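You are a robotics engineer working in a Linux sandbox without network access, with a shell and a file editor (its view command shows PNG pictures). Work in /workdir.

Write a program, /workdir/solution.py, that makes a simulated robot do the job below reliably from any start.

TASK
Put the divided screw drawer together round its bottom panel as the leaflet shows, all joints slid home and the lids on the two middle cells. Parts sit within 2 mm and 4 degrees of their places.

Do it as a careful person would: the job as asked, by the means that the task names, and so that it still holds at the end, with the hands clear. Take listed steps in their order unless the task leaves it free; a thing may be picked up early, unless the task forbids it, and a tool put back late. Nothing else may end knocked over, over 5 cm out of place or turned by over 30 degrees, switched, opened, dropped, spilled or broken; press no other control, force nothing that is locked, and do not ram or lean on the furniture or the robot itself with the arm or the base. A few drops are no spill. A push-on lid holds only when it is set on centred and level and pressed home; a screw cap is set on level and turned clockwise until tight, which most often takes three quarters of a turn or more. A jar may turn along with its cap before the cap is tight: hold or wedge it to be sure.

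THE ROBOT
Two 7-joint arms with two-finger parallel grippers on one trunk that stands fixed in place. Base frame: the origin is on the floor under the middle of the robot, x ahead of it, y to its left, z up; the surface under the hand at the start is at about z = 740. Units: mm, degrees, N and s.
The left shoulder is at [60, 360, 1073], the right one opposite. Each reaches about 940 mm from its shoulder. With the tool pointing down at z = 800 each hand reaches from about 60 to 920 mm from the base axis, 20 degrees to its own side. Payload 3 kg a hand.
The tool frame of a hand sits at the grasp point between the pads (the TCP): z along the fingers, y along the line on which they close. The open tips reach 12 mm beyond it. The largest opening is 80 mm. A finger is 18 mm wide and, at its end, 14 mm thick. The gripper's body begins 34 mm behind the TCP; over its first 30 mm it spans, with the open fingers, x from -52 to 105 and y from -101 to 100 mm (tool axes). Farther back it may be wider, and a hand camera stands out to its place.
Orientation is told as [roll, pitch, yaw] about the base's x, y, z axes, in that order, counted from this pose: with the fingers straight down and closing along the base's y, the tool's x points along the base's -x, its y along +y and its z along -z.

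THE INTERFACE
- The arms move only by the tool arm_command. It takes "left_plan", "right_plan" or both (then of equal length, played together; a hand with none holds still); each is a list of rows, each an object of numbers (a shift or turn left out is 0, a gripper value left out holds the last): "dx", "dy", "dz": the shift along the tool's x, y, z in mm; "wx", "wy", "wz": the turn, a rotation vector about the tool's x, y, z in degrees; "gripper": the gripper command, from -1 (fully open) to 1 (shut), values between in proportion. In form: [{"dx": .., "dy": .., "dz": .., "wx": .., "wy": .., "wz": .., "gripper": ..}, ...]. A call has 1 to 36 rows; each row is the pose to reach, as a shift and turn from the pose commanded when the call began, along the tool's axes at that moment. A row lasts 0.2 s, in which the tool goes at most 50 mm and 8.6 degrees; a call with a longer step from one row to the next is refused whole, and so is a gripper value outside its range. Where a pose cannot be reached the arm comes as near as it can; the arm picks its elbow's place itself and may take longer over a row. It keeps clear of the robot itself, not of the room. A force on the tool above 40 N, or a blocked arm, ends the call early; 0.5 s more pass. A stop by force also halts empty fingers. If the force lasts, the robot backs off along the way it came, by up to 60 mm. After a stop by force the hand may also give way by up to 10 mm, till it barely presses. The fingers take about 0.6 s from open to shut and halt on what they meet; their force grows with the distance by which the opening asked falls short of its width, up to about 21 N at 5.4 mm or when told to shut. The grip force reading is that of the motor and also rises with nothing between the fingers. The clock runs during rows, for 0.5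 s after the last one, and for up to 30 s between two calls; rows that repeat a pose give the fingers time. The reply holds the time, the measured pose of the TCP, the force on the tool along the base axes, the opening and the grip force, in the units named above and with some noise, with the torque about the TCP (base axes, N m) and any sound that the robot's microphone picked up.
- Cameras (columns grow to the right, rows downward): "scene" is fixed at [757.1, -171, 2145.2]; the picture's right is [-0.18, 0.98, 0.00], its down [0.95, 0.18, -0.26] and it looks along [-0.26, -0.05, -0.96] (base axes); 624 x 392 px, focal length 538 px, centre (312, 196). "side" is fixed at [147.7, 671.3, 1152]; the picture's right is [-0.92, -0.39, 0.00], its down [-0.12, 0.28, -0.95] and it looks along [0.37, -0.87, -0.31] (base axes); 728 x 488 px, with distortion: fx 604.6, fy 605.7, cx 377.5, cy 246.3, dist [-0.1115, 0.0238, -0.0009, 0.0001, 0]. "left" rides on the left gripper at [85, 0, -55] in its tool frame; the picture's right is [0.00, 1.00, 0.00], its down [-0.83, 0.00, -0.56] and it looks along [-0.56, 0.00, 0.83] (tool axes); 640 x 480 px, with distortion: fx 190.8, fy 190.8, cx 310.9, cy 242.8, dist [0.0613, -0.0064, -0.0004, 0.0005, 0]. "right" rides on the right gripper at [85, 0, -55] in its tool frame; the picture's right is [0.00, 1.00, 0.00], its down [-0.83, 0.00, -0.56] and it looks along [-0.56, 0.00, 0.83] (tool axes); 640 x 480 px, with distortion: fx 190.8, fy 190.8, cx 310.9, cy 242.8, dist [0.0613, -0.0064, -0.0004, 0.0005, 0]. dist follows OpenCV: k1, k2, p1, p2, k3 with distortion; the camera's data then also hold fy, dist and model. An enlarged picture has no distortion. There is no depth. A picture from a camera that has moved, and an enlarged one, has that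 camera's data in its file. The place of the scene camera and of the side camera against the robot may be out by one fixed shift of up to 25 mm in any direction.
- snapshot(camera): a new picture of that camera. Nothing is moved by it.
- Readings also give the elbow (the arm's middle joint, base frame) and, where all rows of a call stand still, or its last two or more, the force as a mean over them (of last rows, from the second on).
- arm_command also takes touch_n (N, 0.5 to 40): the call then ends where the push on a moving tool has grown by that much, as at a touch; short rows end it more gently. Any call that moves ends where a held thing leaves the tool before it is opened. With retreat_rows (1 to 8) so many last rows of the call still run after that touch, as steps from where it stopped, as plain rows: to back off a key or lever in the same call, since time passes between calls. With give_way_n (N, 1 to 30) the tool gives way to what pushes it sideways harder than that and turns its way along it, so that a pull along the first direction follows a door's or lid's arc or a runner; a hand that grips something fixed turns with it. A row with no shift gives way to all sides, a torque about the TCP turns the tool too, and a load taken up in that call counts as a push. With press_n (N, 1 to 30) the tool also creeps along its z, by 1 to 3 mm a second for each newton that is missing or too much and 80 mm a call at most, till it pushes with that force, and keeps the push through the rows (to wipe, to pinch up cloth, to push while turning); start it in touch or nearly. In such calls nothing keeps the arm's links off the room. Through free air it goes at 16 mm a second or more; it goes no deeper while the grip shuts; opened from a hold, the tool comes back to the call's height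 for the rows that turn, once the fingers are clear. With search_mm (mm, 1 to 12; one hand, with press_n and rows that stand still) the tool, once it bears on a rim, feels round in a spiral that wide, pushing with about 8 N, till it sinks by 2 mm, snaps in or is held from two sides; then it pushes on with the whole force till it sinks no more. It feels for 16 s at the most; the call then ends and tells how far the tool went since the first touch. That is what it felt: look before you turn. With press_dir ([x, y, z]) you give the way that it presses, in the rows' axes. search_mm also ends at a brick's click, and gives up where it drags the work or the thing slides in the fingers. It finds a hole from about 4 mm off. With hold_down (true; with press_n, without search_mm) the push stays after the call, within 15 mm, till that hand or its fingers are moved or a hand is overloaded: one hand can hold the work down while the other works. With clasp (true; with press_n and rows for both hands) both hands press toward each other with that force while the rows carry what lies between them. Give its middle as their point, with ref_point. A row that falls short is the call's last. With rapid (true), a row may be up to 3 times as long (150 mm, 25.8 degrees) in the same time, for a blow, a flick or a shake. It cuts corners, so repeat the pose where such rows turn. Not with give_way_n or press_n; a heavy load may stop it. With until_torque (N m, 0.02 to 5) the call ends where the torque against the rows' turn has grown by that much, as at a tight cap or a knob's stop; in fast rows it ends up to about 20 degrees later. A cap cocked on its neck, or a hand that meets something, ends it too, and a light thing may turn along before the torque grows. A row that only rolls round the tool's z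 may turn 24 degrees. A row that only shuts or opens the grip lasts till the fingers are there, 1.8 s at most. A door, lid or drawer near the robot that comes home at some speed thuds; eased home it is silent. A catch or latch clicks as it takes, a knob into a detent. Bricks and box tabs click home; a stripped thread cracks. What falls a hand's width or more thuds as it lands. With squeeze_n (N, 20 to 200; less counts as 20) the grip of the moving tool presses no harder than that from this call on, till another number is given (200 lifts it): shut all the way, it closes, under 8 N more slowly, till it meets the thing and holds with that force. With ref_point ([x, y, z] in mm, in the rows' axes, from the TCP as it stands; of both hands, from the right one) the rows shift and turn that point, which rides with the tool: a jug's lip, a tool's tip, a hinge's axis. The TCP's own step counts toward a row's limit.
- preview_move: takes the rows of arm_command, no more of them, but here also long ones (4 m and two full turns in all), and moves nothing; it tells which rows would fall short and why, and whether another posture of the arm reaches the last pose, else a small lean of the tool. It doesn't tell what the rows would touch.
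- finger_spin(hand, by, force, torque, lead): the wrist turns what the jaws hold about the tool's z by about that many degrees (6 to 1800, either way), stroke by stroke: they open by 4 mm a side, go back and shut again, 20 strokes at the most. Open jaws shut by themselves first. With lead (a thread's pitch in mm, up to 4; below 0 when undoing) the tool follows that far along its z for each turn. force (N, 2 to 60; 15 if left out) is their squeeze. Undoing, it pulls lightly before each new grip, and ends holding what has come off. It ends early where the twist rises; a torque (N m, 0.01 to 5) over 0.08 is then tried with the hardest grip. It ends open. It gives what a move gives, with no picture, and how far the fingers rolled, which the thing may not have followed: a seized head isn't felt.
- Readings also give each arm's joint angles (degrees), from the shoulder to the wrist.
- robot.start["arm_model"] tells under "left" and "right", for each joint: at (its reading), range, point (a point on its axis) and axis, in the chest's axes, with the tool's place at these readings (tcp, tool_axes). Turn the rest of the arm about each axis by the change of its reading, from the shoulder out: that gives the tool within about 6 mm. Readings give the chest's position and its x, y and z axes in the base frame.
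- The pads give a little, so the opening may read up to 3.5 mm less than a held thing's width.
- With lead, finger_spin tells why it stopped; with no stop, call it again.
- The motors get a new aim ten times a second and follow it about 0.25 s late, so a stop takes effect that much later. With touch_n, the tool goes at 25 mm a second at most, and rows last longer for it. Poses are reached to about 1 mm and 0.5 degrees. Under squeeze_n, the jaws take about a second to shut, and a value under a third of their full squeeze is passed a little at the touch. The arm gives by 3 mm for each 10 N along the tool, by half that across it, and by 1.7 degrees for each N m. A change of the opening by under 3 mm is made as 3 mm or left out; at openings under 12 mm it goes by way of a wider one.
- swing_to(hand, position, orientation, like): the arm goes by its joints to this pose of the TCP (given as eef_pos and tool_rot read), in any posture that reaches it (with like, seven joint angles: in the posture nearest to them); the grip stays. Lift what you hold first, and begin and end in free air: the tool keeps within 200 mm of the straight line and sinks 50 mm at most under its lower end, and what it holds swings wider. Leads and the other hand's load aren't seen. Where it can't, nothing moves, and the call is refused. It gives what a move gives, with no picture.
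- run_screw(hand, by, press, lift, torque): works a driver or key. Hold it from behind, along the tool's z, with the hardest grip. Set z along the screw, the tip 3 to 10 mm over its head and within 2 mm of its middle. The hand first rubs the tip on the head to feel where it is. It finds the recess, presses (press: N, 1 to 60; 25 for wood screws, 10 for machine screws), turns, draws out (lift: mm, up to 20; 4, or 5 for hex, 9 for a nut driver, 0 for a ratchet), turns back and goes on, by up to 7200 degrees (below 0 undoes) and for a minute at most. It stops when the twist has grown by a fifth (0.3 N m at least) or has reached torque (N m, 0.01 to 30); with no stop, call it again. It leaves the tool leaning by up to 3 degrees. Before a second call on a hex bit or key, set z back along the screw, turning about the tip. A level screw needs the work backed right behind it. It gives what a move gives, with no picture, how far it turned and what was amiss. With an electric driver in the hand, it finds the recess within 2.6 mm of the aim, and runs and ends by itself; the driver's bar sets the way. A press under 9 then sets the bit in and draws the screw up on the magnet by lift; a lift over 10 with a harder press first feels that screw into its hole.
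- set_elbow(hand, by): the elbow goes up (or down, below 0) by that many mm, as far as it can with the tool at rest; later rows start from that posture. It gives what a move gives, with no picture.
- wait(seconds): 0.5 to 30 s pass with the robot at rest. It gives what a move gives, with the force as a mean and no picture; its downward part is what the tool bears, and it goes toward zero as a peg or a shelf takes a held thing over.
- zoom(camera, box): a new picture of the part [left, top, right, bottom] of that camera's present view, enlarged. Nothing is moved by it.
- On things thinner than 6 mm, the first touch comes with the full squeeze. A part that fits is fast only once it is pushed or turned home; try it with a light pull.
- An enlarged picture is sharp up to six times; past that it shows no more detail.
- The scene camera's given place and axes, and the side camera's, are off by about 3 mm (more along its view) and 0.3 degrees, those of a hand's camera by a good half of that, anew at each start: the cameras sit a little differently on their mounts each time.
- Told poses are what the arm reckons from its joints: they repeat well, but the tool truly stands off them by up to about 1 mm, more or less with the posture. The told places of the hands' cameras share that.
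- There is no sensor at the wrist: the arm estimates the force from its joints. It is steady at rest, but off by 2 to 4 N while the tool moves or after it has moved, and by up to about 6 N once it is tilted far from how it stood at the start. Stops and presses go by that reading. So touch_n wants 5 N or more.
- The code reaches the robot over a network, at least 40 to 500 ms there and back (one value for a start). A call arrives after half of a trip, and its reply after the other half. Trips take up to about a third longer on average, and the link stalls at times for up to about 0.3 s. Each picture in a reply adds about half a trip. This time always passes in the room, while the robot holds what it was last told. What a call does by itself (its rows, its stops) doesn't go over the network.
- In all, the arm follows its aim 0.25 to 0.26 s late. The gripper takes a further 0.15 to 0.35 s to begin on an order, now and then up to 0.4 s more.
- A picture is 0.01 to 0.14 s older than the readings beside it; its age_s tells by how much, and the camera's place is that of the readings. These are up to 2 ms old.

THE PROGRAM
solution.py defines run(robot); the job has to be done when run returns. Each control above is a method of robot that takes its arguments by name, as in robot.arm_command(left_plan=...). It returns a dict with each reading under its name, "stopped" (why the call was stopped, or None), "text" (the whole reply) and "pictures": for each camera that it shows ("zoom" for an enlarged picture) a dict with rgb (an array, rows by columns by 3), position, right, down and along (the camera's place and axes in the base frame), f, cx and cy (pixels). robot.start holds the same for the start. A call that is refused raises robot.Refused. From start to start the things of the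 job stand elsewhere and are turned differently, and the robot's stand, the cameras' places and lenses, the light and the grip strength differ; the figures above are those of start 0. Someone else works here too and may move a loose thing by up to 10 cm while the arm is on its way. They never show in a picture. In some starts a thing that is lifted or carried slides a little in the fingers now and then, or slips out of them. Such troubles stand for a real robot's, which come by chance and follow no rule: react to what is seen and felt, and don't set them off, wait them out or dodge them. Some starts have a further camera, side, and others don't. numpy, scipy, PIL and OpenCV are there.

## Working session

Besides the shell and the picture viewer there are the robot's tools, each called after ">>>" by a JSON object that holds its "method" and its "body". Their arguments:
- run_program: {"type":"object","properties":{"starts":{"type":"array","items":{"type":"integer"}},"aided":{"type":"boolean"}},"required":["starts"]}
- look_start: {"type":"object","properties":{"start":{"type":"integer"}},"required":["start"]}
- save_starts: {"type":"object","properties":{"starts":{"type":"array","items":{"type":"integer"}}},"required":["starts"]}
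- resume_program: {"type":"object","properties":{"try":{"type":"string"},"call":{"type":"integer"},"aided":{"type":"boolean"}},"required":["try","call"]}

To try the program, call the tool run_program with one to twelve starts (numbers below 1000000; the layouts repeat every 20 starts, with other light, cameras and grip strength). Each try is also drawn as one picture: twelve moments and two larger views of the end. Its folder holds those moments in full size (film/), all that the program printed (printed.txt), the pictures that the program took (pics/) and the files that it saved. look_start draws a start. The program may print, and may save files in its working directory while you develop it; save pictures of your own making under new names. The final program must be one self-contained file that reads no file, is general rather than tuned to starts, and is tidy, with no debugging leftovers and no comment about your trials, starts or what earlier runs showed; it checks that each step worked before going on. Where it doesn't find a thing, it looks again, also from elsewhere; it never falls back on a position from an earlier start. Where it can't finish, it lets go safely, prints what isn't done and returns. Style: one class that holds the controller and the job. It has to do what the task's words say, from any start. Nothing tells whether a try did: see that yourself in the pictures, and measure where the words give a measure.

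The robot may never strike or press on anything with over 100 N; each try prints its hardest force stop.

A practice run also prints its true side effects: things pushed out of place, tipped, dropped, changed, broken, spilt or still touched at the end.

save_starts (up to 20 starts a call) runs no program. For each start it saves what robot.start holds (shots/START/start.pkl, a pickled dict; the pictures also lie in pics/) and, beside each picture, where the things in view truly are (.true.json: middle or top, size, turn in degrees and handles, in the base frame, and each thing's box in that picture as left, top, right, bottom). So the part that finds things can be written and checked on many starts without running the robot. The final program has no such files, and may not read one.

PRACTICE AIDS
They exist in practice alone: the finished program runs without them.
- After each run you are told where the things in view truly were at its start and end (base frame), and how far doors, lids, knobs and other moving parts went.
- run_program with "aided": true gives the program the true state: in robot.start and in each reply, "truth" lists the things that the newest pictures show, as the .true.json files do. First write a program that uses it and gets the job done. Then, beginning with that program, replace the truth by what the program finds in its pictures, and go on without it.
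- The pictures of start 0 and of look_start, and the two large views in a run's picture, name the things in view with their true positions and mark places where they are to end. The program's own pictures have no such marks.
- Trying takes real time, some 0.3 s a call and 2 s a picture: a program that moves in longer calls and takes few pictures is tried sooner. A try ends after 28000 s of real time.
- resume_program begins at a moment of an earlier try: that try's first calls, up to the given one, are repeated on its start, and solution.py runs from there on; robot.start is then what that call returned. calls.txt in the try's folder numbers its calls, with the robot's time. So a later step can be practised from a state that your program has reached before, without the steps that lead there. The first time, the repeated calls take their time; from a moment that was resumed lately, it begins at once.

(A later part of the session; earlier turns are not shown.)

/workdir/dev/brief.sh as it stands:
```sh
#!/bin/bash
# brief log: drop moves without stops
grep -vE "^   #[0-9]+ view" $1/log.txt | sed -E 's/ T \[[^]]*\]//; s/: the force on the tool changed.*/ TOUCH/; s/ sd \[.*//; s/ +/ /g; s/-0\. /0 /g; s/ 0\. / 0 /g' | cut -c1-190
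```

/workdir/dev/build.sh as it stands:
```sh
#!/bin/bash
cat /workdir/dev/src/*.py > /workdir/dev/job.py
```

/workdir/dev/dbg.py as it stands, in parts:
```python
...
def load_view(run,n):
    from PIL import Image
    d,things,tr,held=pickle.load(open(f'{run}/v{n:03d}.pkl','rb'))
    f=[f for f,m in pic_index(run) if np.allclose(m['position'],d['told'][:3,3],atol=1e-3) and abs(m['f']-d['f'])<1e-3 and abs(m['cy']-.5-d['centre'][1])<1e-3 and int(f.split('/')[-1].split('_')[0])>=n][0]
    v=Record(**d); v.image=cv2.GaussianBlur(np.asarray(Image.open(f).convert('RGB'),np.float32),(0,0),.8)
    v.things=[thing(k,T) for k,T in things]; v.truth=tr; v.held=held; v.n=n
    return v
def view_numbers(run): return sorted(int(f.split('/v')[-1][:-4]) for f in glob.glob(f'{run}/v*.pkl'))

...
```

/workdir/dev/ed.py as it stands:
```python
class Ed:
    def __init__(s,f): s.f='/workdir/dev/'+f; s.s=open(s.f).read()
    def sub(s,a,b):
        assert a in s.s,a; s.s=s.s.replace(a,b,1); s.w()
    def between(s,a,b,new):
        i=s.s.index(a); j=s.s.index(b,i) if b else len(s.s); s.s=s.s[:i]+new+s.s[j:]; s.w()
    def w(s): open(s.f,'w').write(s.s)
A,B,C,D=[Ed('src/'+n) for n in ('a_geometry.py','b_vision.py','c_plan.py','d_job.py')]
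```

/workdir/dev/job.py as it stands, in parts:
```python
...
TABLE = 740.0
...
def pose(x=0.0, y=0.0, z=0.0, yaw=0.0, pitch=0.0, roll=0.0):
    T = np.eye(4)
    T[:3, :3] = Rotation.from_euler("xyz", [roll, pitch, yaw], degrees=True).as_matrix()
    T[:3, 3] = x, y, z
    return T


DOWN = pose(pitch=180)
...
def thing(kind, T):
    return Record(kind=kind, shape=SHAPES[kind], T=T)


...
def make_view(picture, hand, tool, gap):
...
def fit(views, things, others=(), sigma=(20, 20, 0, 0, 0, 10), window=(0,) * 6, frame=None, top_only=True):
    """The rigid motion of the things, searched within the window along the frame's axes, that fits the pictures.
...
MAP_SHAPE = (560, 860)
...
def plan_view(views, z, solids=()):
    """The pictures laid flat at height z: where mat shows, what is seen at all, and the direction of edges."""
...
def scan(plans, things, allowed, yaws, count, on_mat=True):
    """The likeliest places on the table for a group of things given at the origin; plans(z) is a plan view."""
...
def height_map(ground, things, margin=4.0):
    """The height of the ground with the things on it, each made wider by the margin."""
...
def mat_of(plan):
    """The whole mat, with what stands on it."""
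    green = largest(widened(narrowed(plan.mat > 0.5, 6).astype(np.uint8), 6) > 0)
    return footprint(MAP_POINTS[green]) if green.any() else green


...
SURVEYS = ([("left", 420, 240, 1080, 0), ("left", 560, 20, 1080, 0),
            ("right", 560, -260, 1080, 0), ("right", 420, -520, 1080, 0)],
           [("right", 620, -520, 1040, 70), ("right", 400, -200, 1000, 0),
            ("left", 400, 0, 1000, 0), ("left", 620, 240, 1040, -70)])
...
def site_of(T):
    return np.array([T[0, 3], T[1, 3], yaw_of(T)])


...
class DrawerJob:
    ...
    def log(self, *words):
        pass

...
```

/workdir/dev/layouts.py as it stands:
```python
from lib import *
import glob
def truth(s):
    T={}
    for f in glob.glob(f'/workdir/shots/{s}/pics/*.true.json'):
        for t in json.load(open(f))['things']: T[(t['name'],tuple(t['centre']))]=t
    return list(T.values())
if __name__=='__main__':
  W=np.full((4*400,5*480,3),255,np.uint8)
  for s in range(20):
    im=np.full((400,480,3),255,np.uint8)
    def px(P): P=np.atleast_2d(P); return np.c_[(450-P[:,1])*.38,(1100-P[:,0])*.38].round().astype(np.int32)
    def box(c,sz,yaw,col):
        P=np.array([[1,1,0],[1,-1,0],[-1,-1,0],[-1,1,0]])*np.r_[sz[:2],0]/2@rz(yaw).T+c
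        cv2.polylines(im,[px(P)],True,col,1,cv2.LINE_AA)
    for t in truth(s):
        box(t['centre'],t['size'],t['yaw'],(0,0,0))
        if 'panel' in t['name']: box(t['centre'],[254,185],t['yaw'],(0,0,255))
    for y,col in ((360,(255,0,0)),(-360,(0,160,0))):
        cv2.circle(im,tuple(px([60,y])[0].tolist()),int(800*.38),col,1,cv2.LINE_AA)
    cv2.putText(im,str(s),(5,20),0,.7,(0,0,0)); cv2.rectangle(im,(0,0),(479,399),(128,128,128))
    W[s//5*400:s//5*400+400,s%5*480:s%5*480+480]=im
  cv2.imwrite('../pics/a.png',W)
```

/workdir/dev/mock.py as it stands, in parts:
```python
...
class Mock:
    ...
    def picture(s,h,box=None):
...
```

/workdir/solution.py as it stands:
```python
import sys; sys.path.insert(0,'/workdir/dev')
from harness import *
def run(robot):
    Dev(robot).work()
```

```bash
cd /workdir; cat runs/009_start20/solution.py | head -70; for s in 20 23 25 26; do echo == $s; grep -vE "^truly" runs/009_start$s/printed.txt | cut -c1-220 | grep -B2 -A2 -E "left the tool|slipped"; done
```

```text
import sys,time; sys.path.insert(0,'/workdir/dev')
from lib import *
def run(robot):
    d=Dev(robot)
    park={'left':[330,520,1050],'right':[330,-560,1050]}
    for h in park: d.goto(h,park[h],[0,0,0])
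    d.upd(robot.snapshot(camera='scene')); T=list(d.truth)
    def diff(tag,cam='scene'):
        d.upd(robot.snapshot(camera=cam))
        for t in d.truth:
            same=[u for u in T if u['name']==t['name']]
            if same and min(np.linalg.norm(np.subtract(u['centre'],t['centre'])) for u in same)>2.5: print('  DIFF',tag,t['name'],t['centre'],t['yaw'],t['tilt'],t['foot_top_z'])
    pan=[t for t in T if 'panel' in t['name']][0]
    for name,i,h in (('drawer front',0,'right'),('drawer side',0,'left'),('drawer side',1,'left'),('drawer back',0,'right'),('short div',0,'left'),('short div',1,'left'),('long div',0,'right'),('lid',0,'right'),('lid',1,'right')):
        L=[t for t in T if name in t['name']]
        if len(L)<=i: continue
        t=L[i]; c=np.array(t['centre']); top=t['foot_top_z'][1]
        yaw=(t['yaw']+180)%180-180 if name!='lid' else 0
        g=np.r_[c[:2],top-(10 if 'drawer' in name else 0 if 'short' in name or name=='lid' else 4)]
        print('==',name,i,c)
        def go(tag,*a,**k):
            r=d.goto(h,*a,**k)
            if r['stopped'] or not r['text'].startswith('clock'): print(tag,end=' '); show(r,h); print(r['text'])
            return r
        go('pre',np.r_[g[:2],930],[0,0,yaw],grip=0)
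        diff('pre',h)
        go('down',g,[0,0,yaw],grip=0,step=25)
        r=go('close',g,[0,0,yaw],grip=1); print('gap',r[h+'_finger_gap'],r[h+'_grasp_force'])
        go('lift',np.r_[g[:2],930],[0,0,yaw],step=20)
        P=np.array([480,-80,930.])
        r=go('carry',P,[0,0,yaw+40],step=30,hold=1); 
        d.upd(robot.snapshot(camera=h))
        u=sorted([u for u in d.truth if u['name']==t['name']],key=lambda u:-u['centre'][2])
        if u: print('held',np.round(np.array(u[0]['centre'])-r[h+'_eef_pos']-(c-g),1),(u[0]['yaw']-t['yaw']-40+180)%360-180,u[0]['tilt'],r[h+'_finger_gap'])
        go('back',np.r_[g[:2],930],[0,0,yaw],step=30)
        go('put',g+[0,0,25],[0,0,yaw],step=20)
        go('put',g,[0,0,yaw],step=5,touch_n=8)
        go('open',d.pose[h][0],[0,0,yaw],grip=0)
        go('up',np.r_[g[:2],930],[0,0,yaw])
        go('park',park[h],[0,0,0])
        diff('after'); T=[min([u for u in d.truth if u['name']==t['name']] or [t],key=lambda u:np.linalg.norm(np.subtract(u['centre'],t['centre']))) for t in T]
== 20
== long div 0 [ 447. -443.  771.]
gap 5.1 44.5
STOPPED stopped in row 14 (right hand): the held thing left the tool; the commanded pose is now the measured one
carry 174.2 [479.4, -79.6, 928.7] [-0.1, -0.1, -66.0] F [-0.6, -1.3, 1.2] T [0.33, -0.16, 0.06] 0.0 34.6 stopped in row 14 (right hand): the held thing left the tool; the commanded pose is now th |  [('heard', 'thud')]
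clock: 174.2
left_eef_pos: [331.9, 520.2, 1048.9]
--
chest axes: [[1.0, 0.0, 0.0], [0.0, 1.0, -0.0001], [0.0, 0.0001, 1.0]]
heard: thud
stopped in row 14 (right hand): the held thing left the tool; the commanded pose is now the measured one
held [  22.6 -379.4 -138.7] -40.0 0 0.0
  DIFF after long divider [457.0, -118.0, 749.0] -69.0 90 [746.0, 752.0]
== 23
== drawer side 1 [781.  95. 784.]
gap 11.8 23.3
STOPPED stopped in row 5 (left hand): the held thing left the tool; the commanded pose is now the measured one
lift 75.0 [780.9, 95.1, 893.4] [0.3, -0.1, -94.9] F [-0.5, -0.5, -0.2] T [0.16, -0.07, -0.12] 0.0 17.8 stopped in row 5 (left hand): the held thing left the tool; the commanded pose is now the  |  []
clock: 75.0
left_eef_pos: [780.9, 95.1, 893.4]
--
chest position: [-0.1, 0.1, 1073.1]
chest axes: [[1.0, 0.0, 0.0], [0.0, 1.0, 0.0], [0.0, 0.0, 1.0]]
stopped in row 5 (left hand): the held thing left the tool; the commanded pose is now the measured one
held [ 243.   181.3 -120.3] -40.0 0 0.0
STOPPED stopped in row 3 (left hand): the force on the tool changed by as much as was asked; the commanded pose now lies on the row's line, as far along as the tool got
--
gap 12.3 22.9
held [-0.6 -0.4 -2.4] 0.0 1 12.3
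STOPPED stopped in row 4 (right hand): the held thing left the tool; the commanded pose is now the measured one
put 252.4 [639.6, -335.1, 861.8] [0.3, -0.4, -0.1] F [1.3, 1.0, 0.6] T [-0.01, 0.08, 0.05] 0.0 18.0 stopped in row 4 (right hand): the held thing left the tool; the commanded pose is now the |  [('heard', 'thud')]
clock: 252.4
left_eef_pos: [328.0, 519.1, 1049.4]
--
chest axes: [[1.0, 0.0, 0.0002], [0.0, 1.0, 0.0], [-0.0002, 0.0, 1.0]]
heard: thud
stopped in row 4 (right hand): the held thing left the tool; the commanded pose is now the measured one
STOPPED stopped in row 19 (right hand): the force on the tool changed by as much as was asked; the commanded pose now lies on the row's line, as far along as the tool got
put 257.1 [639.5, -336.1, 777.2] [-0.1, 0.0, -0.1] F [0.5, 0.0, 2.5] T [0.18, 0.15, 0.03] 0.0 18.0 stopped in row 19 (right hand): the force on the tool changed by as much as was asked; the |  []
== 25
== lid 0 [359. -99. 752.]
gap 12.8 30.1
STOPPED stopped in row 5 (right hand): the held thing left the tool; the commanded pose is now the measured one
lift 217.6 [359.5, -100.3, 842.6] [-0.3, -0.1, -0.2] F [-0.1, -1.6, -1.6] T [0.21, 0.13, 0.12] 0.0 21.4 stopped in row 5 (right hand): the held thing left the tool; the commanded pose is now the |  []
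clock: 217.6
left_eef_pos: [332.3, 520.4, 1050.5]
--
chest position: [0.2, 0.1, 1073.1]
chest axes: [[1.0, 0.0, -0.0002], [0.0, 1.0, 0.0], [0.0002, 0.0, 1.0]]
stopped in row 5 (right hand): the held thing left the tool; the commanded pose is now the measured one
held [-121.9  -20.1 -164.7] -43.0 0 0.0
STOPPED stopped in row 4 (right hand): the force on the tool passed its limit at 40 N (the readings are from after the stop); the commanded pose is now the measured one
== 26
== drawer back 0 [ 616. -286.  784.]
gap 16.0 31.1
STOPPED stopped in row 6 (right hand): the held thing left the tool; the commanded pose is now the measured one
lift 81.3 [615.2, -285.9, 912.8] [0.1, 0.3, -99.0] F [-1.7, -1.3, -0.9] T [0.05, -0.24, -0.2] 0.0 24.2 stopped in row 6 (right hand): the held thing left the tool; the commanded pose is now the |  []
clock: 81.3
left_eef_pos: [329.5, 519.5, 1049.5]
--
chest position: [-0.2, 0.1, 1073.0]
chest axes: [[1.0, 0.0001, 0.0003], [-0.0001, 1.0, 0.0], [-0.0003, 0.0, 1.0]]
stopped in row 6 (right hand): the held thing left the tool; the commanded pose is now the measured one
held [ 148.2 -207.  -117.9] -40.0 31 0.0
STOPPED stopped in row 5 (right hand): the force on the tool changed by as much as was asked; the commanded pose now lies on the row's line, as far along as the tool got
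--
gap 12.6 30.8
held [-0.2  0.2  0.4] 0.0 0 12.6
STOPPED stopped in row 6 (right hand): the held thing left the tool; the commanded pose is now the measured one
put 183.9 [298.3, 114.3, 819.0] [0.2, 0.1, -0.1] F [-1.4, -2.0, 0.8] T [0.19, -0.26, -0.13] 0.0 23.7 stopped in row 6 (right hand): the held thing left the tool; the commanded pose is now the |  [('heard', 'thud')]
clock: 183.9
left_eef_pos: [329.3, 520.7, 1049.9]
--
heard: thud
stops so far: 4, the hardest at 47 N
stopped in row 6 (right hand): the held thing left the tool; the commanded pose is now the measured one
STOPPED stopped in row 11 (right hand): the force on the tool changed by as much as was asked; the commanded pose now lies on the row's line, as far along as the tool got
put 186.6 [298.2, 114.5, 777.4] [0.2, 0.1, -0.1] F [-0.3, -0.5, 2.9] T [-0.22, -0.19, 0.02] 0.0 23.9 stopped in row 11 (right hand): the force on the tool changed by as much as was asked; the |  []
```

```bash
cd /workdir/dev; cat /tmp/m3.txt; cat > t16.py <<'E'
from dbg import *
from mock import Mock
for run in sys.argv[1:]:
    if run.isdigit():
        m=Mock(int(run)); views=[]
        for h,x,y,z,yaw in SURVEYS[0]:
            m.tool[h]=pose(x,y,z,yaw)@DOWN; views.append(make_view(m.picture(h),h,m.tool[h],80))
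        W=m.W
    else:
        ns=view_numbers(run); views=[load_view(run,n) for n in ns[:4]]; W=load_view(run,ns[4]).things
    plans=cache(lambda z: plan_view(views,z)); mat=mat_of(plans(TABLE))
    others=[t for t in W if t.kind!='lid']; g=[thing('lid',pose(z=752.5))]
    allowed=mat&(height_map(np.full(MAP_SHAPE,TABLE,'f4'),others,0)<=TABLE+6)
    print(run,[t.T[:2,3].round() for t in W if t.kind=='lid'])
    for sc,T in scan(plans,g,allowed,np.arange(0,90,9),8):
        r=fit(views,[thing('lid',T@g[0].T)],others,window=(5,5,0,0,0,4)); print('   ',site_of(r.motion@T).round(),'scan %.2f sup %.2f seen %d'%(sc,r.support,r.seen))
E
export OMP_NUM_THREADS=1 MALLOC_MMAP_THRESHOLD_=1000000000 MALLOC_TRIM_THRESHOLD_=1000000000; python3 t16.py 10 ../runs/021_start3 ../runs/021_start13 ../runs/022_start4
```

```text
10 [array([457.,  20.]), array([ 413., -217.])]
    [ 413. -217.   56.] scan 1.98 sup 0.81 seen 468
    [457.  20.  51.] scan 1.92 sup 0.78 seen 412
    [ 734. -421.   13.] scan 1.04 sup 0.90 seen 46
    [614. -66.   5.] scan 1.04 sup 0.37 seen 291
    [506. -78.   6.] scan 1.01 sup 0.34 seen 368
    [457.  20. -30.] scan 1.00 sup 0.48 seen 407
    [ 413. -217.   56.] scan 0.94 sup 0.82 seen 468
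    [ 522. -236.    6.] scan 0.88 sup 0.36 seen 330
../runs/021_start3 [array([ 639., -335.]), array([ 584., -128.])]
    [ 584. -128.    4.] scan 1.93 sup 0.78 seen 326
    [ 639. -335.   56.] scan 1.88 sup 0.82 seen 292
    [ 584. -128.   94.] scan 1.70 sup 0.78 seen 326
    [ 689. -209.    8.] scan 1.15 sup 0.40 seen 265
    [ 584. -128.    4.] scan 1.14 sup 0.78 seen 326
    [836. -79.   9.] scan 1.12 sup 0.39 seen 125
    [ 674. -101.    8.] scan 1.11 sup 0.38 seen 270
    [ 639. -335.   56.] scan 1.10 sup 0.82 seen 292
../runs/021_start13 [array([ 282., -441.]), array([362.,  13.])]
    [362.  13.   3.] scan 2.01 sup 0.70 seen 239
    [ 282. -441.   -4.] scan 1.91 sup 0.90 seen 141
    [ 282. -441.   86.] scan 1.87 sup 0.90 seen 141
    [362.  13.  93.] scan 1.57 sup 0.70 seen 239
    [363.  13.   5.] scan 1.09 sup 0.67 seen 241
    [ 597. -152.   53.] scan 0.94 sup 0.32 seen 313
    [506. -93.  54.] scan 0.93 sup 0.30 seen 392
    [363.  14.  62.] scan 0.90 sup 0.33 seen 225
../runs/022_start4 [array([ 305., -291.]), array([ 290., -456.])]
    [ 305. -291.   40.] scan 1.96 sup 0.91 seen 141
    [ 290. -456.   61.] scan 1.89 sup 0.91 seen 139
    [ 591. -217.   12.] scan 1.14 sup 0.43 seen 324
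    [ 568. -109.   12.] scan 1.13 sup 0.41 seen 338
    [ 432. -250.   12.] scan 1.12 sup 0.40 seen 491
    [ 409. -142.   12.] scan 1.08 sup 0.34 seen 522
    [ 290. -456.   61.] scan 1.05 sup 0.91 seen 139
    [ 305. -291.   10.] scan 1.04 sup 0.34 seen 143
```

```bash
cd /workdir/dev; python3 - <<'E'
from ed import *
D.between('''        results = []
        for _, T in scan(''','    def calibrate','''        results = []
        for score, T in scan(plans, group, allowed, np.arange(0, period, 9 if lead.kind == "lid" else 3), 4):
            result = fit(views, [thing(t.kind, T @ t.T) for t in group], others, window=(5, 5, 0, 0, 0, 4))
            results.append((result.support * min(result.seen / 80, 1) + 0.3 * score, result.motion @ T))
        merit, T = max(results, key=lambda result: result[0], default=(0, None))
        self.log("search", lead.kind, [round(float(r[0]), 2) for r in results], T)
        if merit > 0.95:
            for t in group:
                t.T = T @ t.T
        return merit > 0.95

''')
E
./build.sh; cat ../solution.py
```

```text
import sys; sys.path.insert(0,'/workdir/dev')
from harness import *
def run(robot):
    Dev(robot).work()
```

>>> {"method": "run_program", "body": {"starts": [20,23,25,26,2,10], "aided": true}}

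```text
start 20: the program ran to its end; ended at 770 s after 469 calls; force stops 0; side effects: none; picture: runs/024_start20/film.png
truly, at the start (base frame, mm): drawer bottom panel middle [503.0, -127.0, 743.0], turned 172.0 degrees; walnut drawer front middle [558.0, -474.0, 784.0], turned -106.0 degrees; drawer back middle [614.0, -490.0, 784.0], turned 74.0 degrees; dovetailed drawer side middle [499.0, 104.0, 784.0], turned 109.0 degrees; long divider middle [447.0, -443.0, 771.0], turned -106.0 degrees; walnut cell lid middle [317.0, -98.0, 752.0], turned 159.0 degrees; dovetailed drawer side middle [554.0, 123.0, 784.0], turned 109.0 degrees; long divider middle [502.0, -459.0, 771.0], turned -106.0 degrees; walnut cell lid middle [347.0, -522.0, 752.0], turned 3.0 degrees; short divider middle [334.0, 48.0, 771.0], turned -71.0 degrees; short divider middle [389.0, 67.0, 771.0], turned -71.0 degrees; short divider middle [444.0, 86.0, 771.0], turned -71.0 degrees; screw drawer leaflet middle [800.0, -253.0, 873.0], turned -91.0 degrees; five-slot stand middle [444.0, 86.0, 752.0], turned -71.0 degrees; four-slot stand middle [530.0, -466.0, 752.0], turned -106.0 degrees; backer insert middle [558.0, 605.0, 760.0], turned -86.0 degrees
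truly, at the end (base frame, mm): drawer bottom panel middle [502.0, -127.0, 743.0], turned 172.0 degrees; walnut drawer front middle [514.0, -44.0, 776.0], turned 172.0 degrees; drawer back middle [489.0, -211.0, 776.0], turned -8.0 degrees; dovetailed drawer side middle [609.0, -144.0, 776.0], turned 82.0 degrees; long divider middle [505.0, -101.0, 769.0], turned 172.0 degrees; walnut cell lid middle [476.0, -124.0, 798.0], turned 82.0 degrees; dovetailed drawer side middle [393.0, -112.0, 776.0], turned -98.0 degrees; long divider middle [497.0, -154.0, 769.0], turned 172.0 degrees; walnut cell lid middle [528.0, -132.0, 797.0], turned 82.0 degrees; short divider middle [554.0, -135.0, 769.0], turned -98.0 degrees; short divider middle [501.0, -128.0, 769.0], turned -98.0 degrees; short divider middle [449.0, -120.0, 769.0], turned -98.0 degrees; hold-down arm middle [414.0, 598.0, 768.0], turned -90.0 degrees; hold-down arm middle [342.0, 598.0, 768.0], turned -90.0 degrees; stop block middle [486.0, 635.0, 760.0], turned -90.0 degrees; clamp board middle [450.0, 605.0, 747.0], turned -90.0 degrees
The drawer is put together.

start 23: the program ran to its end; ended at 420 s after 175 calls; force stops 1, the hardest at 40 N; side effects: none; picture: runs/024_start23/film.png
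truly, at the start (base frame, mm): drawer bottom panel middle [765.0, -146.0, 743.0], turned -172.0 degrees; walnut drawer front middle [731.0, -525.0, 784.0], turned -86.0 degrees; drawer back middle [789.0, -522.0, 784.0], turned 94.0 degrees; dovetailed drawer side middle [723.0, 101.0, 784.0], turned 85.0 degrees; long divider middle [615.0, -533.0, 771.0], turned -86.0 degrees; walnut cell lid middle [583.0, -129.0, 752.0], turned 4.0 degrees; dovetailed drawer side middle [781.0, 95.0, 784.0], turned 85.0 degrees; long divider middle [673.0, -529.0, 771.0], turned -86.0 degrees; walnut cell lid middle [639.0, -336.0, 752.0], turned -123.0 degrees; short divider middle [550.0, 117.0, 771.0], turned -95.0 degrees; short divider middle [608.0, 111.0, 771.0], turned -95.0 degrees; short divider middle [665.0, 106.0, 771.0], turned -95.0 degrees; five-slot stand middle [665.0, 106.0, 752.0], turned -95.0 degrees; hold-down arm middle [592.0, 649.0, 768.0], turned -90.0 degrees; hold-down arm middle [664.0, 649.0, 768.0], turned -90.0 degrees; clamp board middle [700.0, 655.0, 747.0], turned -90.0 degrees
truly, at the end (base frame, mm): drawer bottom panel middle [668.0, -158.0, 743.0], turned -172.0 degrees; walnut drawer front middle [656.0, -74.0, 776.0], turned -172.0 degrees; drawer back middle [789.0, -522.0, 784.0], turned 94.0 degrees; dovetailed drawer side middle [735.0, 81.0, 786.0], turned 85.0 degrees; long divider middle [615.0, -533.0, 771.0], turned -86.0 degrees; walnut cell lid middle [558.0, -21.0, 752.0], turned 4.0 degrees; dovetailed drawer side middle [781.0, 95.0, 784.0], turned 85.0 degrees; long divider middle [673.0, -529.0, 771.0], turned -86.0 degrees; walnut cell lid middle [639.0, -336.0, 752.0], turned -123.0 degrees; short divider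 middle [550.0, 117.0, 771.0], turned -95.0 degrees; short divider middle [608.0, 111.0, 771.0], turned -95.0 degrees; short divider middle [665.0, 106.0, 771.0], turned -95.0 degrees; hold-down arm middle [592.0, 649.0, 768.0], turned -90.0 degrees; hold-down arm middle [664.0, 649.0, 768.0], turned -90.0 degrees; four-slot stand middle [702.0, -527.0, 752.0], turned -86.0 degrees; clamp board middle [700.0, 655.0, 747.0], turned -90.0 degrees
front: stopped in row 1 (right hand): the force on the tool passed its limit at 40 N (the readings are from after the stop); the commanded pose is now the measured one
left side: the part slipped out of the fingers
left side: the part is not where it was
left side: the part is not where it was
left side: the part is not where it was
left side: the part is not where it was
left side: the part is not where it was
Not done: left side, right side, back, short divider 1, short divider 2, short divider 3, long divider 1, long divider 2, lid 1, lid 2

start 25: the program ran to its end; ended at 878 s after 489 calls; force stops 0; side effects: none; picture: runs/024_start25/film.png
truly, at the start (base frame, mm): drawer bottom panel middle [539.0, -165.0, 743.0], turned -157.0 degrees; walnut drawer front middle [635.0, -526.0, 784.0], turned -93.0 degrees; drawer back middle [692.0, -529.0, 784.0], turned 87.0 degrees; dovetailed drawer side middle [541.0, 120.0, 784.0], turned 98.0 degrees; long divider middle [519.0, -519.0, 771.0], turned -93.0 degrees; walnut cell lid middle [359.0, -99.0, 752.0], turned 13.0 degrees; dovetailed drawer side middle [598.0, 129.0, 784.0], turned 98.0 degrees; long divider middle [577.0, -522.0, 771.0], turned -93.0 degrees; walnut cell lid middle [355.0, -355.0, 752.0], turned 93.0 degrees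; short divider middle [369.0, 96.0, 771.0], turned -82.0 degrees; short divider middle [426.0, 104.0, 771.0], turned -82.0 degrees; short divider middle [483.0, 112.0, 771.0], turned -82.0 degrees; screw drawer leaflet middle [836.0, -122.0, 873.0], turned -87.0 degrees; five-slot stand middle [483.0, 112.0, 752.0], turned -82.0 degrees; four-slot stand middle [606.0, -524.0, 752.0], turned -93.0 degrees; hold-down arm middle [464.0, 648.0, 768.0], turned -90.0 degrees
truly, at the end (base frame, mm): drawer bottom panel middle [539.0, -165.0, 743.0], turned -157.0 degrees; walnut drawer front middle [506.0, -85.0, 776.0], turned -156.0 degrees; drawer back middle [573.0, -242.0, 776.0], turned 23.0 degrees; dovetailed drawer side middle [639.0, -119.0, 776.0], turned 113.0 degrees; long divider middle [529.0, -138.0, 769.0], turned -156.0 degrees; walnut cell lid middle [516.0, -174.0, 797.0], turned 23.0 degrees; dovetailed drawer side middle [439.0, -207.0, 776.0], turned -67.0 degrees; long divider middle [550.0, -187.0, 769.0], turned -156.0 degrees; walnut cell lid middle [564.0, -151.0, 797.0], turned 113.0 degrees; short divider middle [588.0, -141.0, 769.0], turned -67.0 degrees; short divider middle [540.0, -163.0, 769.0], turned -67.0 degrees; short divider middle [491.0, -184.0, 769.0], turned -67.0 degrees; hold-down arm middle [392.0, 648.0, 768.0], turned -90.0 degrees; hold-down arm middle [464.0, 648.0, 768.0], turned -90.0 degrees; clamp board middle [500.0, 655.0, 747.0], turned -90.0 degrees; stop block middle [536.0, 685.0, 760.0], turned -90.0 degrees
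The drawer is put together.

start 26: the program ran to its end; ended at 1615 s after 1483 calls; force stops 0; side effects: none; picture: runs/024_start26/film.png
truly, at the start (base frame, mm): drawer bottom panel middle [489.0, 31.0, 743.0], turned -37.0 degrees; walnut drawer front middle [559.0, -276.0, 784.0], turned -99.0 degrees; drawer back middle [616.0, -286.0, 784.0], turned 81.0 degrees; dovetailed drawer side middle [542.0, 283.0, 784.0], turned 80.0 degrees; long divider middle [445.0, -258.0, 771.0], turned -99.0 degrees; walnut cell lid middle [298.0, 114.0, 752.0], turned -84.0 degrees; dovetailed drawer side middle [599.0, 274.0, 784.0], turned 80.0 degrees; long divider middle [502.0, -267.0, 771.0], turned -99.0 degrees; walnut cell lid middle [330.0, -183.0, 752.0], turned -111.0 degrees; short divider middle [370.0, 313.0, 771.0], turned -100.0 degrees; short divider middle [428.0, 303.0, 771.0], turned -100.0 degrees; short divider middle [485.0, 293.0, 771.0], turned -100.0 degrees; five-slot stand middle [485.0, 293.0, 752.0], turned -100.0 degrees; screw drawer leaflet middle [791.0, 0.0, 873.0], turned -87.0 degrees; hold-down arm middle [414.0, 798.0, 768.0], turned -90.0 degrees; four-slot stand middle [530.0, -272.0, 752.0], turned -99.0 degrees
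truly, at the end (base frame, mm): drawer bottom panel middle [485.0, 33.0, 743.0], turned -38.0 degrees; walnut drawer front middle [431.0, -34.0, 776.0], turned -38.0 degrees; drawer back middle [537.0, 99.0, 776.0], turned 142.0 degrees; dovetailed drawer side middle [398.0, 99.0, 776.0], turned -129.0 degrees; long divider middle [444.0, -258.0, 771.0], turned -99.0 degrees; walnut cell lid middle [298.0, 114.0, 752.0], turned -84.0 degrees; dovetailed drawer side middle [570.0, -35.0, 776.0], turned 52.0 degrees; long divider middle [502.0, -267.0, 771.0], turned -99.0 degrees; walnut cell lid middle [330.0, -183.0, 752.0], turned -111.0 degrees; short divider middle [443.0, 66.0, 769.0], turned -129.0 degrees; short divider middle [484.0, 32.0, 769.0], turned -129.0 degrees; short divider middle [759.0, 381.0, 763.0], turned -129.0 degrees; hold-down arm middle [414.0, 798.0, 768.0], turned -90.0 degrees; hold-down arm middle [342.0, 798.0, 768.0], turned -90.0 degrees; clamp board middle [450.0, 805.0, 747.0], turned -90.0 degrees; five-slot stand middle [484.0, 294.0, 752.0], turned -100.0 degrees
right side: it does not sit in its place
right side: it does not sit in its place
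right side: it does not sit in its place
short divider 2: it does not sit in its place
short divider 2: it does not go into its joints
short divider 2: it does not go into its joints
short divider 2: it does not go into its joints
short divider 2: it does not go into its joints
short divider 2: it does not go into its joints
Not done: short divider 2, short divider 3, long divider 1, long divider 2, lid 1, lid 2

start 2: the program ran to its end; ended at 919 s after 580 calls; force stops 1, the hardest at 40 N; side effects: none; picture: runs/024_start2/film.png
truly, at the start (base frame, mm): drawer bottom panel middle [545.0, -296.0, 743.0], turned -161.0 degrees; walnut drawer front middle [489.0, -483.0, 784.0], turned -87.0 degrees; drawer back middle [547.0, -480.0, 784.0], turned 93.0 degrees; dovetailed drawer side middle [579.0, 124.0, 784.0], turned 76.0 degrees; long divider middle [373.0, -489.0, 771.0], turned -87.0 degrees; walnut cell lid middle [606.0, -124.0, 752.0], turned -74.0 degrees; dovetailed drawer side middle [635.0, 111.0, 784.0], turned 76.0 degrees; long divider middle [431.0, -486.0, 771.0], turned -87.0 degrees; walnut cell lid middle [291.0, -531.0, 752.0], turned -124.0 degrees; short divider middle [410.0, 165.0, 771.0], turned -104.0 degrees; short divider middle [466.0, 151.0, 771.0], turned -104.0 degrees; short divider middle [523.0, 138.0, 771.0], turned -104.0 degrees; five-slot stand middle [523.0, 138.0, 752.0], turned -104.0 degrees; screw drawer leaflet middle [812.0, -146.0, 873.0], turned -93.0 degrees; four-slot stand middle [460.0, -484.0, 752.0], turned -87.0 degrees
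truly, at the end (base frame, mm): drawer bottom panel middle [449.0, -228.0, 743.0], turned -115.0 degrees; walnut drawer front middle [373.0, -193.0, 776.0], turned -115.0 degrees; drawer back middle [529.0, -264.0, 776.0], turned 65.0 degrees; dovetailed drawer side middle [498.0, -130.0, 776.0], turned 155.0 degrees; long divider middle [428.0, -218.0, 769.0], turned -115.0 degrees; walnut cell lid middle [441.0, -253.0, 797.0], turned -114.0 degrees; dovetailed drawer side middle [406.0, -328.0, 776.0], turned -24.0 degrees; long divider middle [476.0, -240.0, 769.0], turned -115.0 degrees; walnut cell lid middle [463.0, -205.0, 797.0], turned -25.0 degrees; short divider middle [474.0, -181.0, 769.0], turned -24.0 degrees; short divider middle [452.0, -229.0, 769.0], turned 156.0 degrees; short divider middle [430.0, -277.0, 769.0], turned 156.0 degrees; hold-down arm middle [414.0, 649.0, 768.0], turned -90.0 degrees; hold-down arm middle [342.0, 649.0, 768.0], turned -90.0 degrees; clamp board middle [450.0, 655.0, 747.0], turned -90.0 degrees; stop block middle [486.0, 685.0, 760.0], turned -90.0 degrees
front: stopped in row 1 (right hand): the force on the tool passed its limit at 40 N (the readings are from after the stop); the commanded pose is now the measured one
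The drawer is put together.

start 10: the program ran to its end; ended at 1201 s after 794 calls; force stops 0; side effects: none; picture: runs/024_start10/film.png
truly, at the start (base frame, mm): drawer bottom panel middle [570.0, -152.0, 743.0], turned 96.0 degrees; walnut drawer front middle [640.0, -334.0, 784.0], turned -78.0 degrees; drawer back middle [696.0, -322.0, 784.0], turned 102.0 degrees; dovetailed drawer side middle [670.0, 150.0, 784.0], turned 83.0 degrees; long divider middle [527.0, -359.0, 771.0], turned -78.0 degrees; walnut cell lid middle [457.0, 20.0, 752.0], turned -129.0 degrees; dovetailed drawer side middle [727.0, 143.0, 784.0], turned 83.0 degrees; long divider middle [583.0, -347.0, 771.0], turned -78.0 degrees; walnut cell lid middle [413.0, -217.0, 752.0], turned 146.0 degrees; short divider middle [497.0, 171.0, 771.0], turned -97.0 degrees; short divider middle [555.0, 164.0, 771.0], turned -97.0 degrees; short divider middle [612.0, 157.0, 771.0], turned -97.0 degrees; five-slot stand middle [612.0, 157.0, 752.0], turned -97.0 degrees; screw drawer leaflet middle [886.0, -138.0, 873.0], turned -93.0 degrees; four-slot stand middle [611.0, -341.0, 752.0], turned -78.0 degrees
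truly, at the end (base frame, mm): drawer bottom panel middle [456.0, -101.0, 743.0], turned 81.0 degrees; walnut drawer front middle [372.0, -87.0, 776.0], turned -99.0 degrees; drawer back middle [539.0, -114.0, 776.0], turned 81.0 degrees; dovetailed drawer side middle [474.0, 7.0, 776.0], turned 171.0 degrees; long divider middle [430.0, -96.0, 769.0], turned -100.0 degrees; walnut cell lid middle [400.0, 100.0, 752.0], turned -130.0 degrees; dovetailed drawer side middle [438.0, -209.0, 776.0], turned -9.0 degrees; long divider middle [701.0, -84.0, 763.0], turned -99.0 degrees; walnut cell lid middle [460.0, -541.0, 752.0], turned 146.0 degrees; short divider middle [464.0, -48.0, 769.0], turned -9.0 degrees; short divider middle [456.0, -100.0, 769.0], turned -9.0 degrees; short divider middle [447.0, -153.0, 769.0], turned 171.0 degrees; hold-down arm middle [442.0, 699.0, 768.0], turned -90.0 degrees; hold-down arm middle [514.0, 699.0, 768.0], turned -90.0 degrees; clamp board middle [550.0, 705.0, 747.0], turned -90.0 degrees; stop block middle [586.0, 735.0, 760.0], turned -90.0 degrees
long divider 1: it does not sit in its place
long divider 1: it does not sit in its place
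long divider 1: it does not sit in its place
long divider 1: it does not sit in its place
long divider 1: it does not sit in its place
long divider 1: it does not go into its joints
Not done: long divider 1, long divider 2, lid 1, lid 2
```

```bash
cd /workdir; for s in 23 2; do echo == $s; dev/brief.sh runs/024_start$s | grep -vE "^miss" | grep -B9 -A3 "passed its limit" | head -16; done; grep -hE "PUSH|search" runs/024_start{2,10,23}/log.txt | sed 's/np.int64//g; s/array//g' | cut -c1-230
```

```text
== 23
 #48 arm_c r t147 [558.3, -20.2, 764.9] [0.2, -1.2, 94.5] F [0.9, -0.6, 2.2] g 22.6 
 #49 arm_c r t149 [558.9, -20.5, 804.2] [0.3, -1.2, 94.5] F [-0.2, -0.4, -0.1] g 22.6 
 #51 arm_c r t151 [558.9, -20.7, 915.7] [0.2, -1.3, 94.5] F [0.5, 1.2, -0.6] g 22.6 
 #52 arm_c r t155 [886.8, -126.5, 916.0] [0.1, 29.7, -171.7] F [0.9, 0.3, 0.3] g 80.0 
 #53 arm_c r t156 [886.9, -128.1, 864.4] [0.1, 29.7, -171.9] F [-0.3, -1.6, 1.2] g 80.0 
fit ['panel'] sup 0.93 m0.93 n231 step [ 0.5 0.08 0 0 0 0. ]
 #55 arm_c r t158 [887.1, -128.1, 855.3] [0.0, 29.7, -171.9] F [-0.2, -0.6, 2.8] g 80.0 
 #56 arm_c r t163 [886.9, -127.1, 755.2] [0.0, 29.7, -171.9] F [1.8, 1.0, 1.3] g 80.0 {'touch_n': 10} 
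 #57 arm_c r t168 [779.6, -143.3, 756.1] [0.1, 30.0, -172.0] F [4.4, -1.7, 2.5] g 80.0 {'touch_n': 15} 
 #58 arm_c r t169 [779.9, -143.2, 754.9] [0.0, 29.9, -172.0] F [1.8, -1.3, 1.3] g 79.7 stopped in row 1 (right hand): the force on the tool passed its limit at 40 N (the readings are from 
TROUBLE stopped in row 1 (right hand): the force on the tool passed its limit at 40 N (the readings are from after the stop); the commanded pose is now the measured one
 #59 arm_c r t172 [780.6, -142.4, 915.0] [0.1, 29.9, -172.0] F [1.0, -1.0, 0.5] g 80.0 
 #60 arm_c r t174 [780.2, -142.9, 980.1] [0.0, 29.9, -172.0] F [-0.2, -0.4, 0.0] g 80.0 
 #61 arm_c r t180 [401.2, -600.5, 1060.1] [0.2, -0.2, -0.2] F [0.9, 1.0, -0.6] g 80.0 
== 2
PUSHES [('right', np.int64(201), array([ 519., -264., 39.])), ('right', np.int64(271), array([ 533., -279., 46.])), ('right', np.int64(110), array([ 468., -231., 62.]))]
 #84 arm_c l t212 [374.1, -315.4, 980.2] [0.1, 0.0, -56.7] F [-2.4, -1.2, -1.3] g 80.0 
 #85 arm_c l t216 [400.4, 560.5, 1060.1] [0.1, -0.1, -0.3] F [0.1, -0.4, -1.4] g 80.0 
 #87 arm_c r t220 [625.0, -159.8, 914.4] [0.1, 0.0, 33.5] F [0.5, 0.3, -0.1] g 79.8 
 #88 arm_c r t222 [625.1, -159.6, 862.9] [0.1, -0.1, 33.4] F [0.8, -0.1, -1.2] g 79.8 
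fit ['panel'] sup 0.93 m0.93 n273 step [-0.84 -0.07 0 0 0 0.01]
 #90 arm_c r t222 [624.6, -160.7, 853.3] [0.1, -0.2, 33.4] F [1.2, 0.5, -1.0] g 79.8 
 #91 arm_c r t227 [625.0, -160.2, 753.5] [0.1, -0.1, 33.4] F [0.7, 0.2, 1.6] g 79.8 {'touch_n': 10} 
 #92 arm_c r t229 [592.5, -170.0, 752.8] [0.0, -0.2, 38.6] F [3.4, -0.1, 1.1] g 79.8 {'touch_n': 15} 
 #93 arm_c r t230 [596.7, -165.2, 752.7] [0.0, -0.1, 38.6] F [1.9, -0.1, 0.4] g 79.8 stopped in row 1 (right hand): the force on the tool passed its limit at 40 N (the readings are from 
TROUBLE stopped in row 1 (right hand): the force on the tool passed its limit at 40 N (the readings are from after the stop); the commanded pose is now the measured one
 #94 arm_c r t233 [597.2, -165.3, 914.8] [0.0, -0.1, 38.6] F [2.6, -0.7, -2.4] g 79.8 
 #95 arm_c r t234 [596.9, -165.4, 979.6] [0.0, -0.2, 38.6] F [1.4, -0.1, -1.9] g 79.8 
 #96 arm_c r t237 [400.1, -600.3, 1060.7] [0.2, -0.4, 0.2] F [2.2, 0.6, -0.8] g 79.8 
search panel [1.38, 0.78, 0.77, 0.82] (543.25 -296.57 0.00 | y19.34 p0.00 r0.00)
search stand4 [1.33, 1.01, 0.97, 0.87] (458.98 -484.28 0.00 | y-87.21 p0.00 r0.00)
search stand5 [1.27, 0.79, 0.85, 0.78] (521.94 139.64 0.00 | y-103.46 p-0.00 r-0.00)
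search lid [1.51, 1.4, 0.79, 0.77] (290.27 -530.46 -0.00 | y55.46 p-0.00 r-0.00)
search lid [1.4, 0.79, 0.77, 0.73] (605.99 -123.77 0.00 | y16.40 p0.00 r0.00)
PUSHES [('right', (201), ([ 525., -304.,   25.])), ('right', (126), ([ 504., -270.,   39.])), ('left', (21), ([ 519., -258.,   36.])), ('right', (110), ([ 494., -227.,   44.]))]
PUSHED (526.11 -303.15 743.00 | y24.80 p0.00 r0.00)
PUSHED (525.60 -305.38 743.00 | y24.65 p-0.00 r-0.00)
PUSHES [('right', (126), ([ 505., -271.,   39.])), ('left', (142), ([ 473., -297.,   39.])), ('right', (138), ([ 351., -237.,   89.])), ('left', (8), ([354., -97.,  89.]))]
PUSHED (503.90 -271.37 743.00 | y39.10 p0.00 r0.00)
PUSHED (501.22 -273.09 743.00 | y39.16 p-0.00 r0.00)
PUSHES [('left', (15), ([ 533., -249.,   33.])), ('left', (198), ([ 517., -261.,   39.])), ('right', (107), ([ 490., -232.,   47.]))]
PUSHES [('left', (14), ([ 533., -249.,   33.])), ('left', (198), ([ 517., -261.,   39.])), ('right', (107), ([ 490., -232.,   47.]))]
PUSHED (534.69 -249.39 743.00 | y33.20 p0.00 r0.00)
PUSHED (535.46 -252.11 743.00 | y33.28 p0.00 r0.00)
PUSHES [('right', (201), ([ 519., -264.,   39.])), ('right', (271), ([ 533., -279.,   46.])), ('right', (110), ([ 468., -231.,   62.]))]
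PUSHES [('right', (268), ([ 533., -282.,   46.])), ('right', (98), ([ 518., -268.,   50.])), ('right', (107), ([ 451., -226.,   66.]))]
PUSHED (532.09 -282.42 743.00 | y45.80 p0.00 r0.00)
PUSHED (533.37 -280.12 743.00 | y45.86 p0.00 r-0.00)
PUSHES [('right', (98), ([ 519., -267.,   50.])), ('right', (107), ([ 451., -224.,   66.]))]
PUSHED (518.52 -267.10 743.00 | y50.00 p0.00 r0.00)
PUSHED (516.53 -267.29 743.00 | y49.61 p-0.00 r0.00)
PUSHES [('right', (107), ([ 449., -224.,   65.]))]
PUSHED (449.71 -225.98 743.00 | y65.64 p0.00 r0.00)
PUSHED (447.79 -229.80 743.00 | y65.44 p0.00 r-0.00)
PUSHES []
search panel [1.28, 0.66, 0.71, 0.81] (568.38 -152.64 -0.00 | y96.27 p0.00 r-0.00)
search stand4 [1.09, 0.75, 0.97, 0.79] (609.02 -340.90 0.00 | y-77.61 p-0.00 r0.00)
search stand5 [1.04, 0.91, 0.7, 0.92] (610.63 159.04 0.00 | y-97.26 p-0.00 r0.00)
search lid [1.21, 1.12, 0.63, 0.94] (410.01 -215.91 0.00 | y56.29 p-0.00 r0.00)
search lid [1.12, 0.63, 0.71, 0.55] (453.57 21.29 -0.00 | y50.02 p-0.00 r0.00)
PUSHES [('right', (131), ([ 550., -155.,  104.])), ('right', (71), ([ 452., -178.,  104.])), ('right', (14), ([442., -99.,  92.]))]
PUSHED (550.56 -154.65 743.00 | y103.60 p0.00 r0.00)
PUSHED (550.71 -155.73 743.00 | y103.33 p0.00 r0.00)
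PUSHES [('right', (73), ([ 453., -179.,  103.])), ('right', (14), ([ 443., -100.,   91.]))]
PUSHED (452.43 -178.62 743.00 | y103.20 p0.00 r0.00)
PUSHED (453.02 -179.37 743.00 | y103.49 p-0.00 r-0.00)
PUSHES [('right', (14), ([ 443., -100.,   92.]))]
PUSHES [('left', (49), ([ 449., -100.,   82.]))]
PUSHED (450.02 -100.89 743.00 | y82.00 p0.00 r0.00)
PUSHED (456.83 -102.25 743.00 | y81.57 p0.00 r-0.00)
PUSHES []
search panel [1.62, 0.9, 1.25, 0.63] (767.62 -145.00 0.00 | y8.09 p0.00 r-0.00)
search stand4 [1.12, 1.04, 0.78, 0.84] (704.59 -528.00 0.00 | y-86.36 p-0.00 r0.00)
search stand5 [1.19, 0.9, 0.61, 0.59] (667.60 107.45 0.00 | y-95.24 p0.00 r0.00)
search lid [1.42, 1.34, 1.26, 1.12] (641.30 -336.68 0.00 | y56.49 p0.00 r-0.00)
search lid [1.34, 1.26, 1.12, 0.74] (585.14 -129.03 0.00 | y4.21 p0.00 r-0.00)
PUSHES [('right', (151), ([ 667., -159.,    8.]))]
PUSHES []
search side [1.09, 1.14, 1.0, 1.0] (551.66 -673.17 0.00 | y0.46 p-0.00 r-0.00)
```

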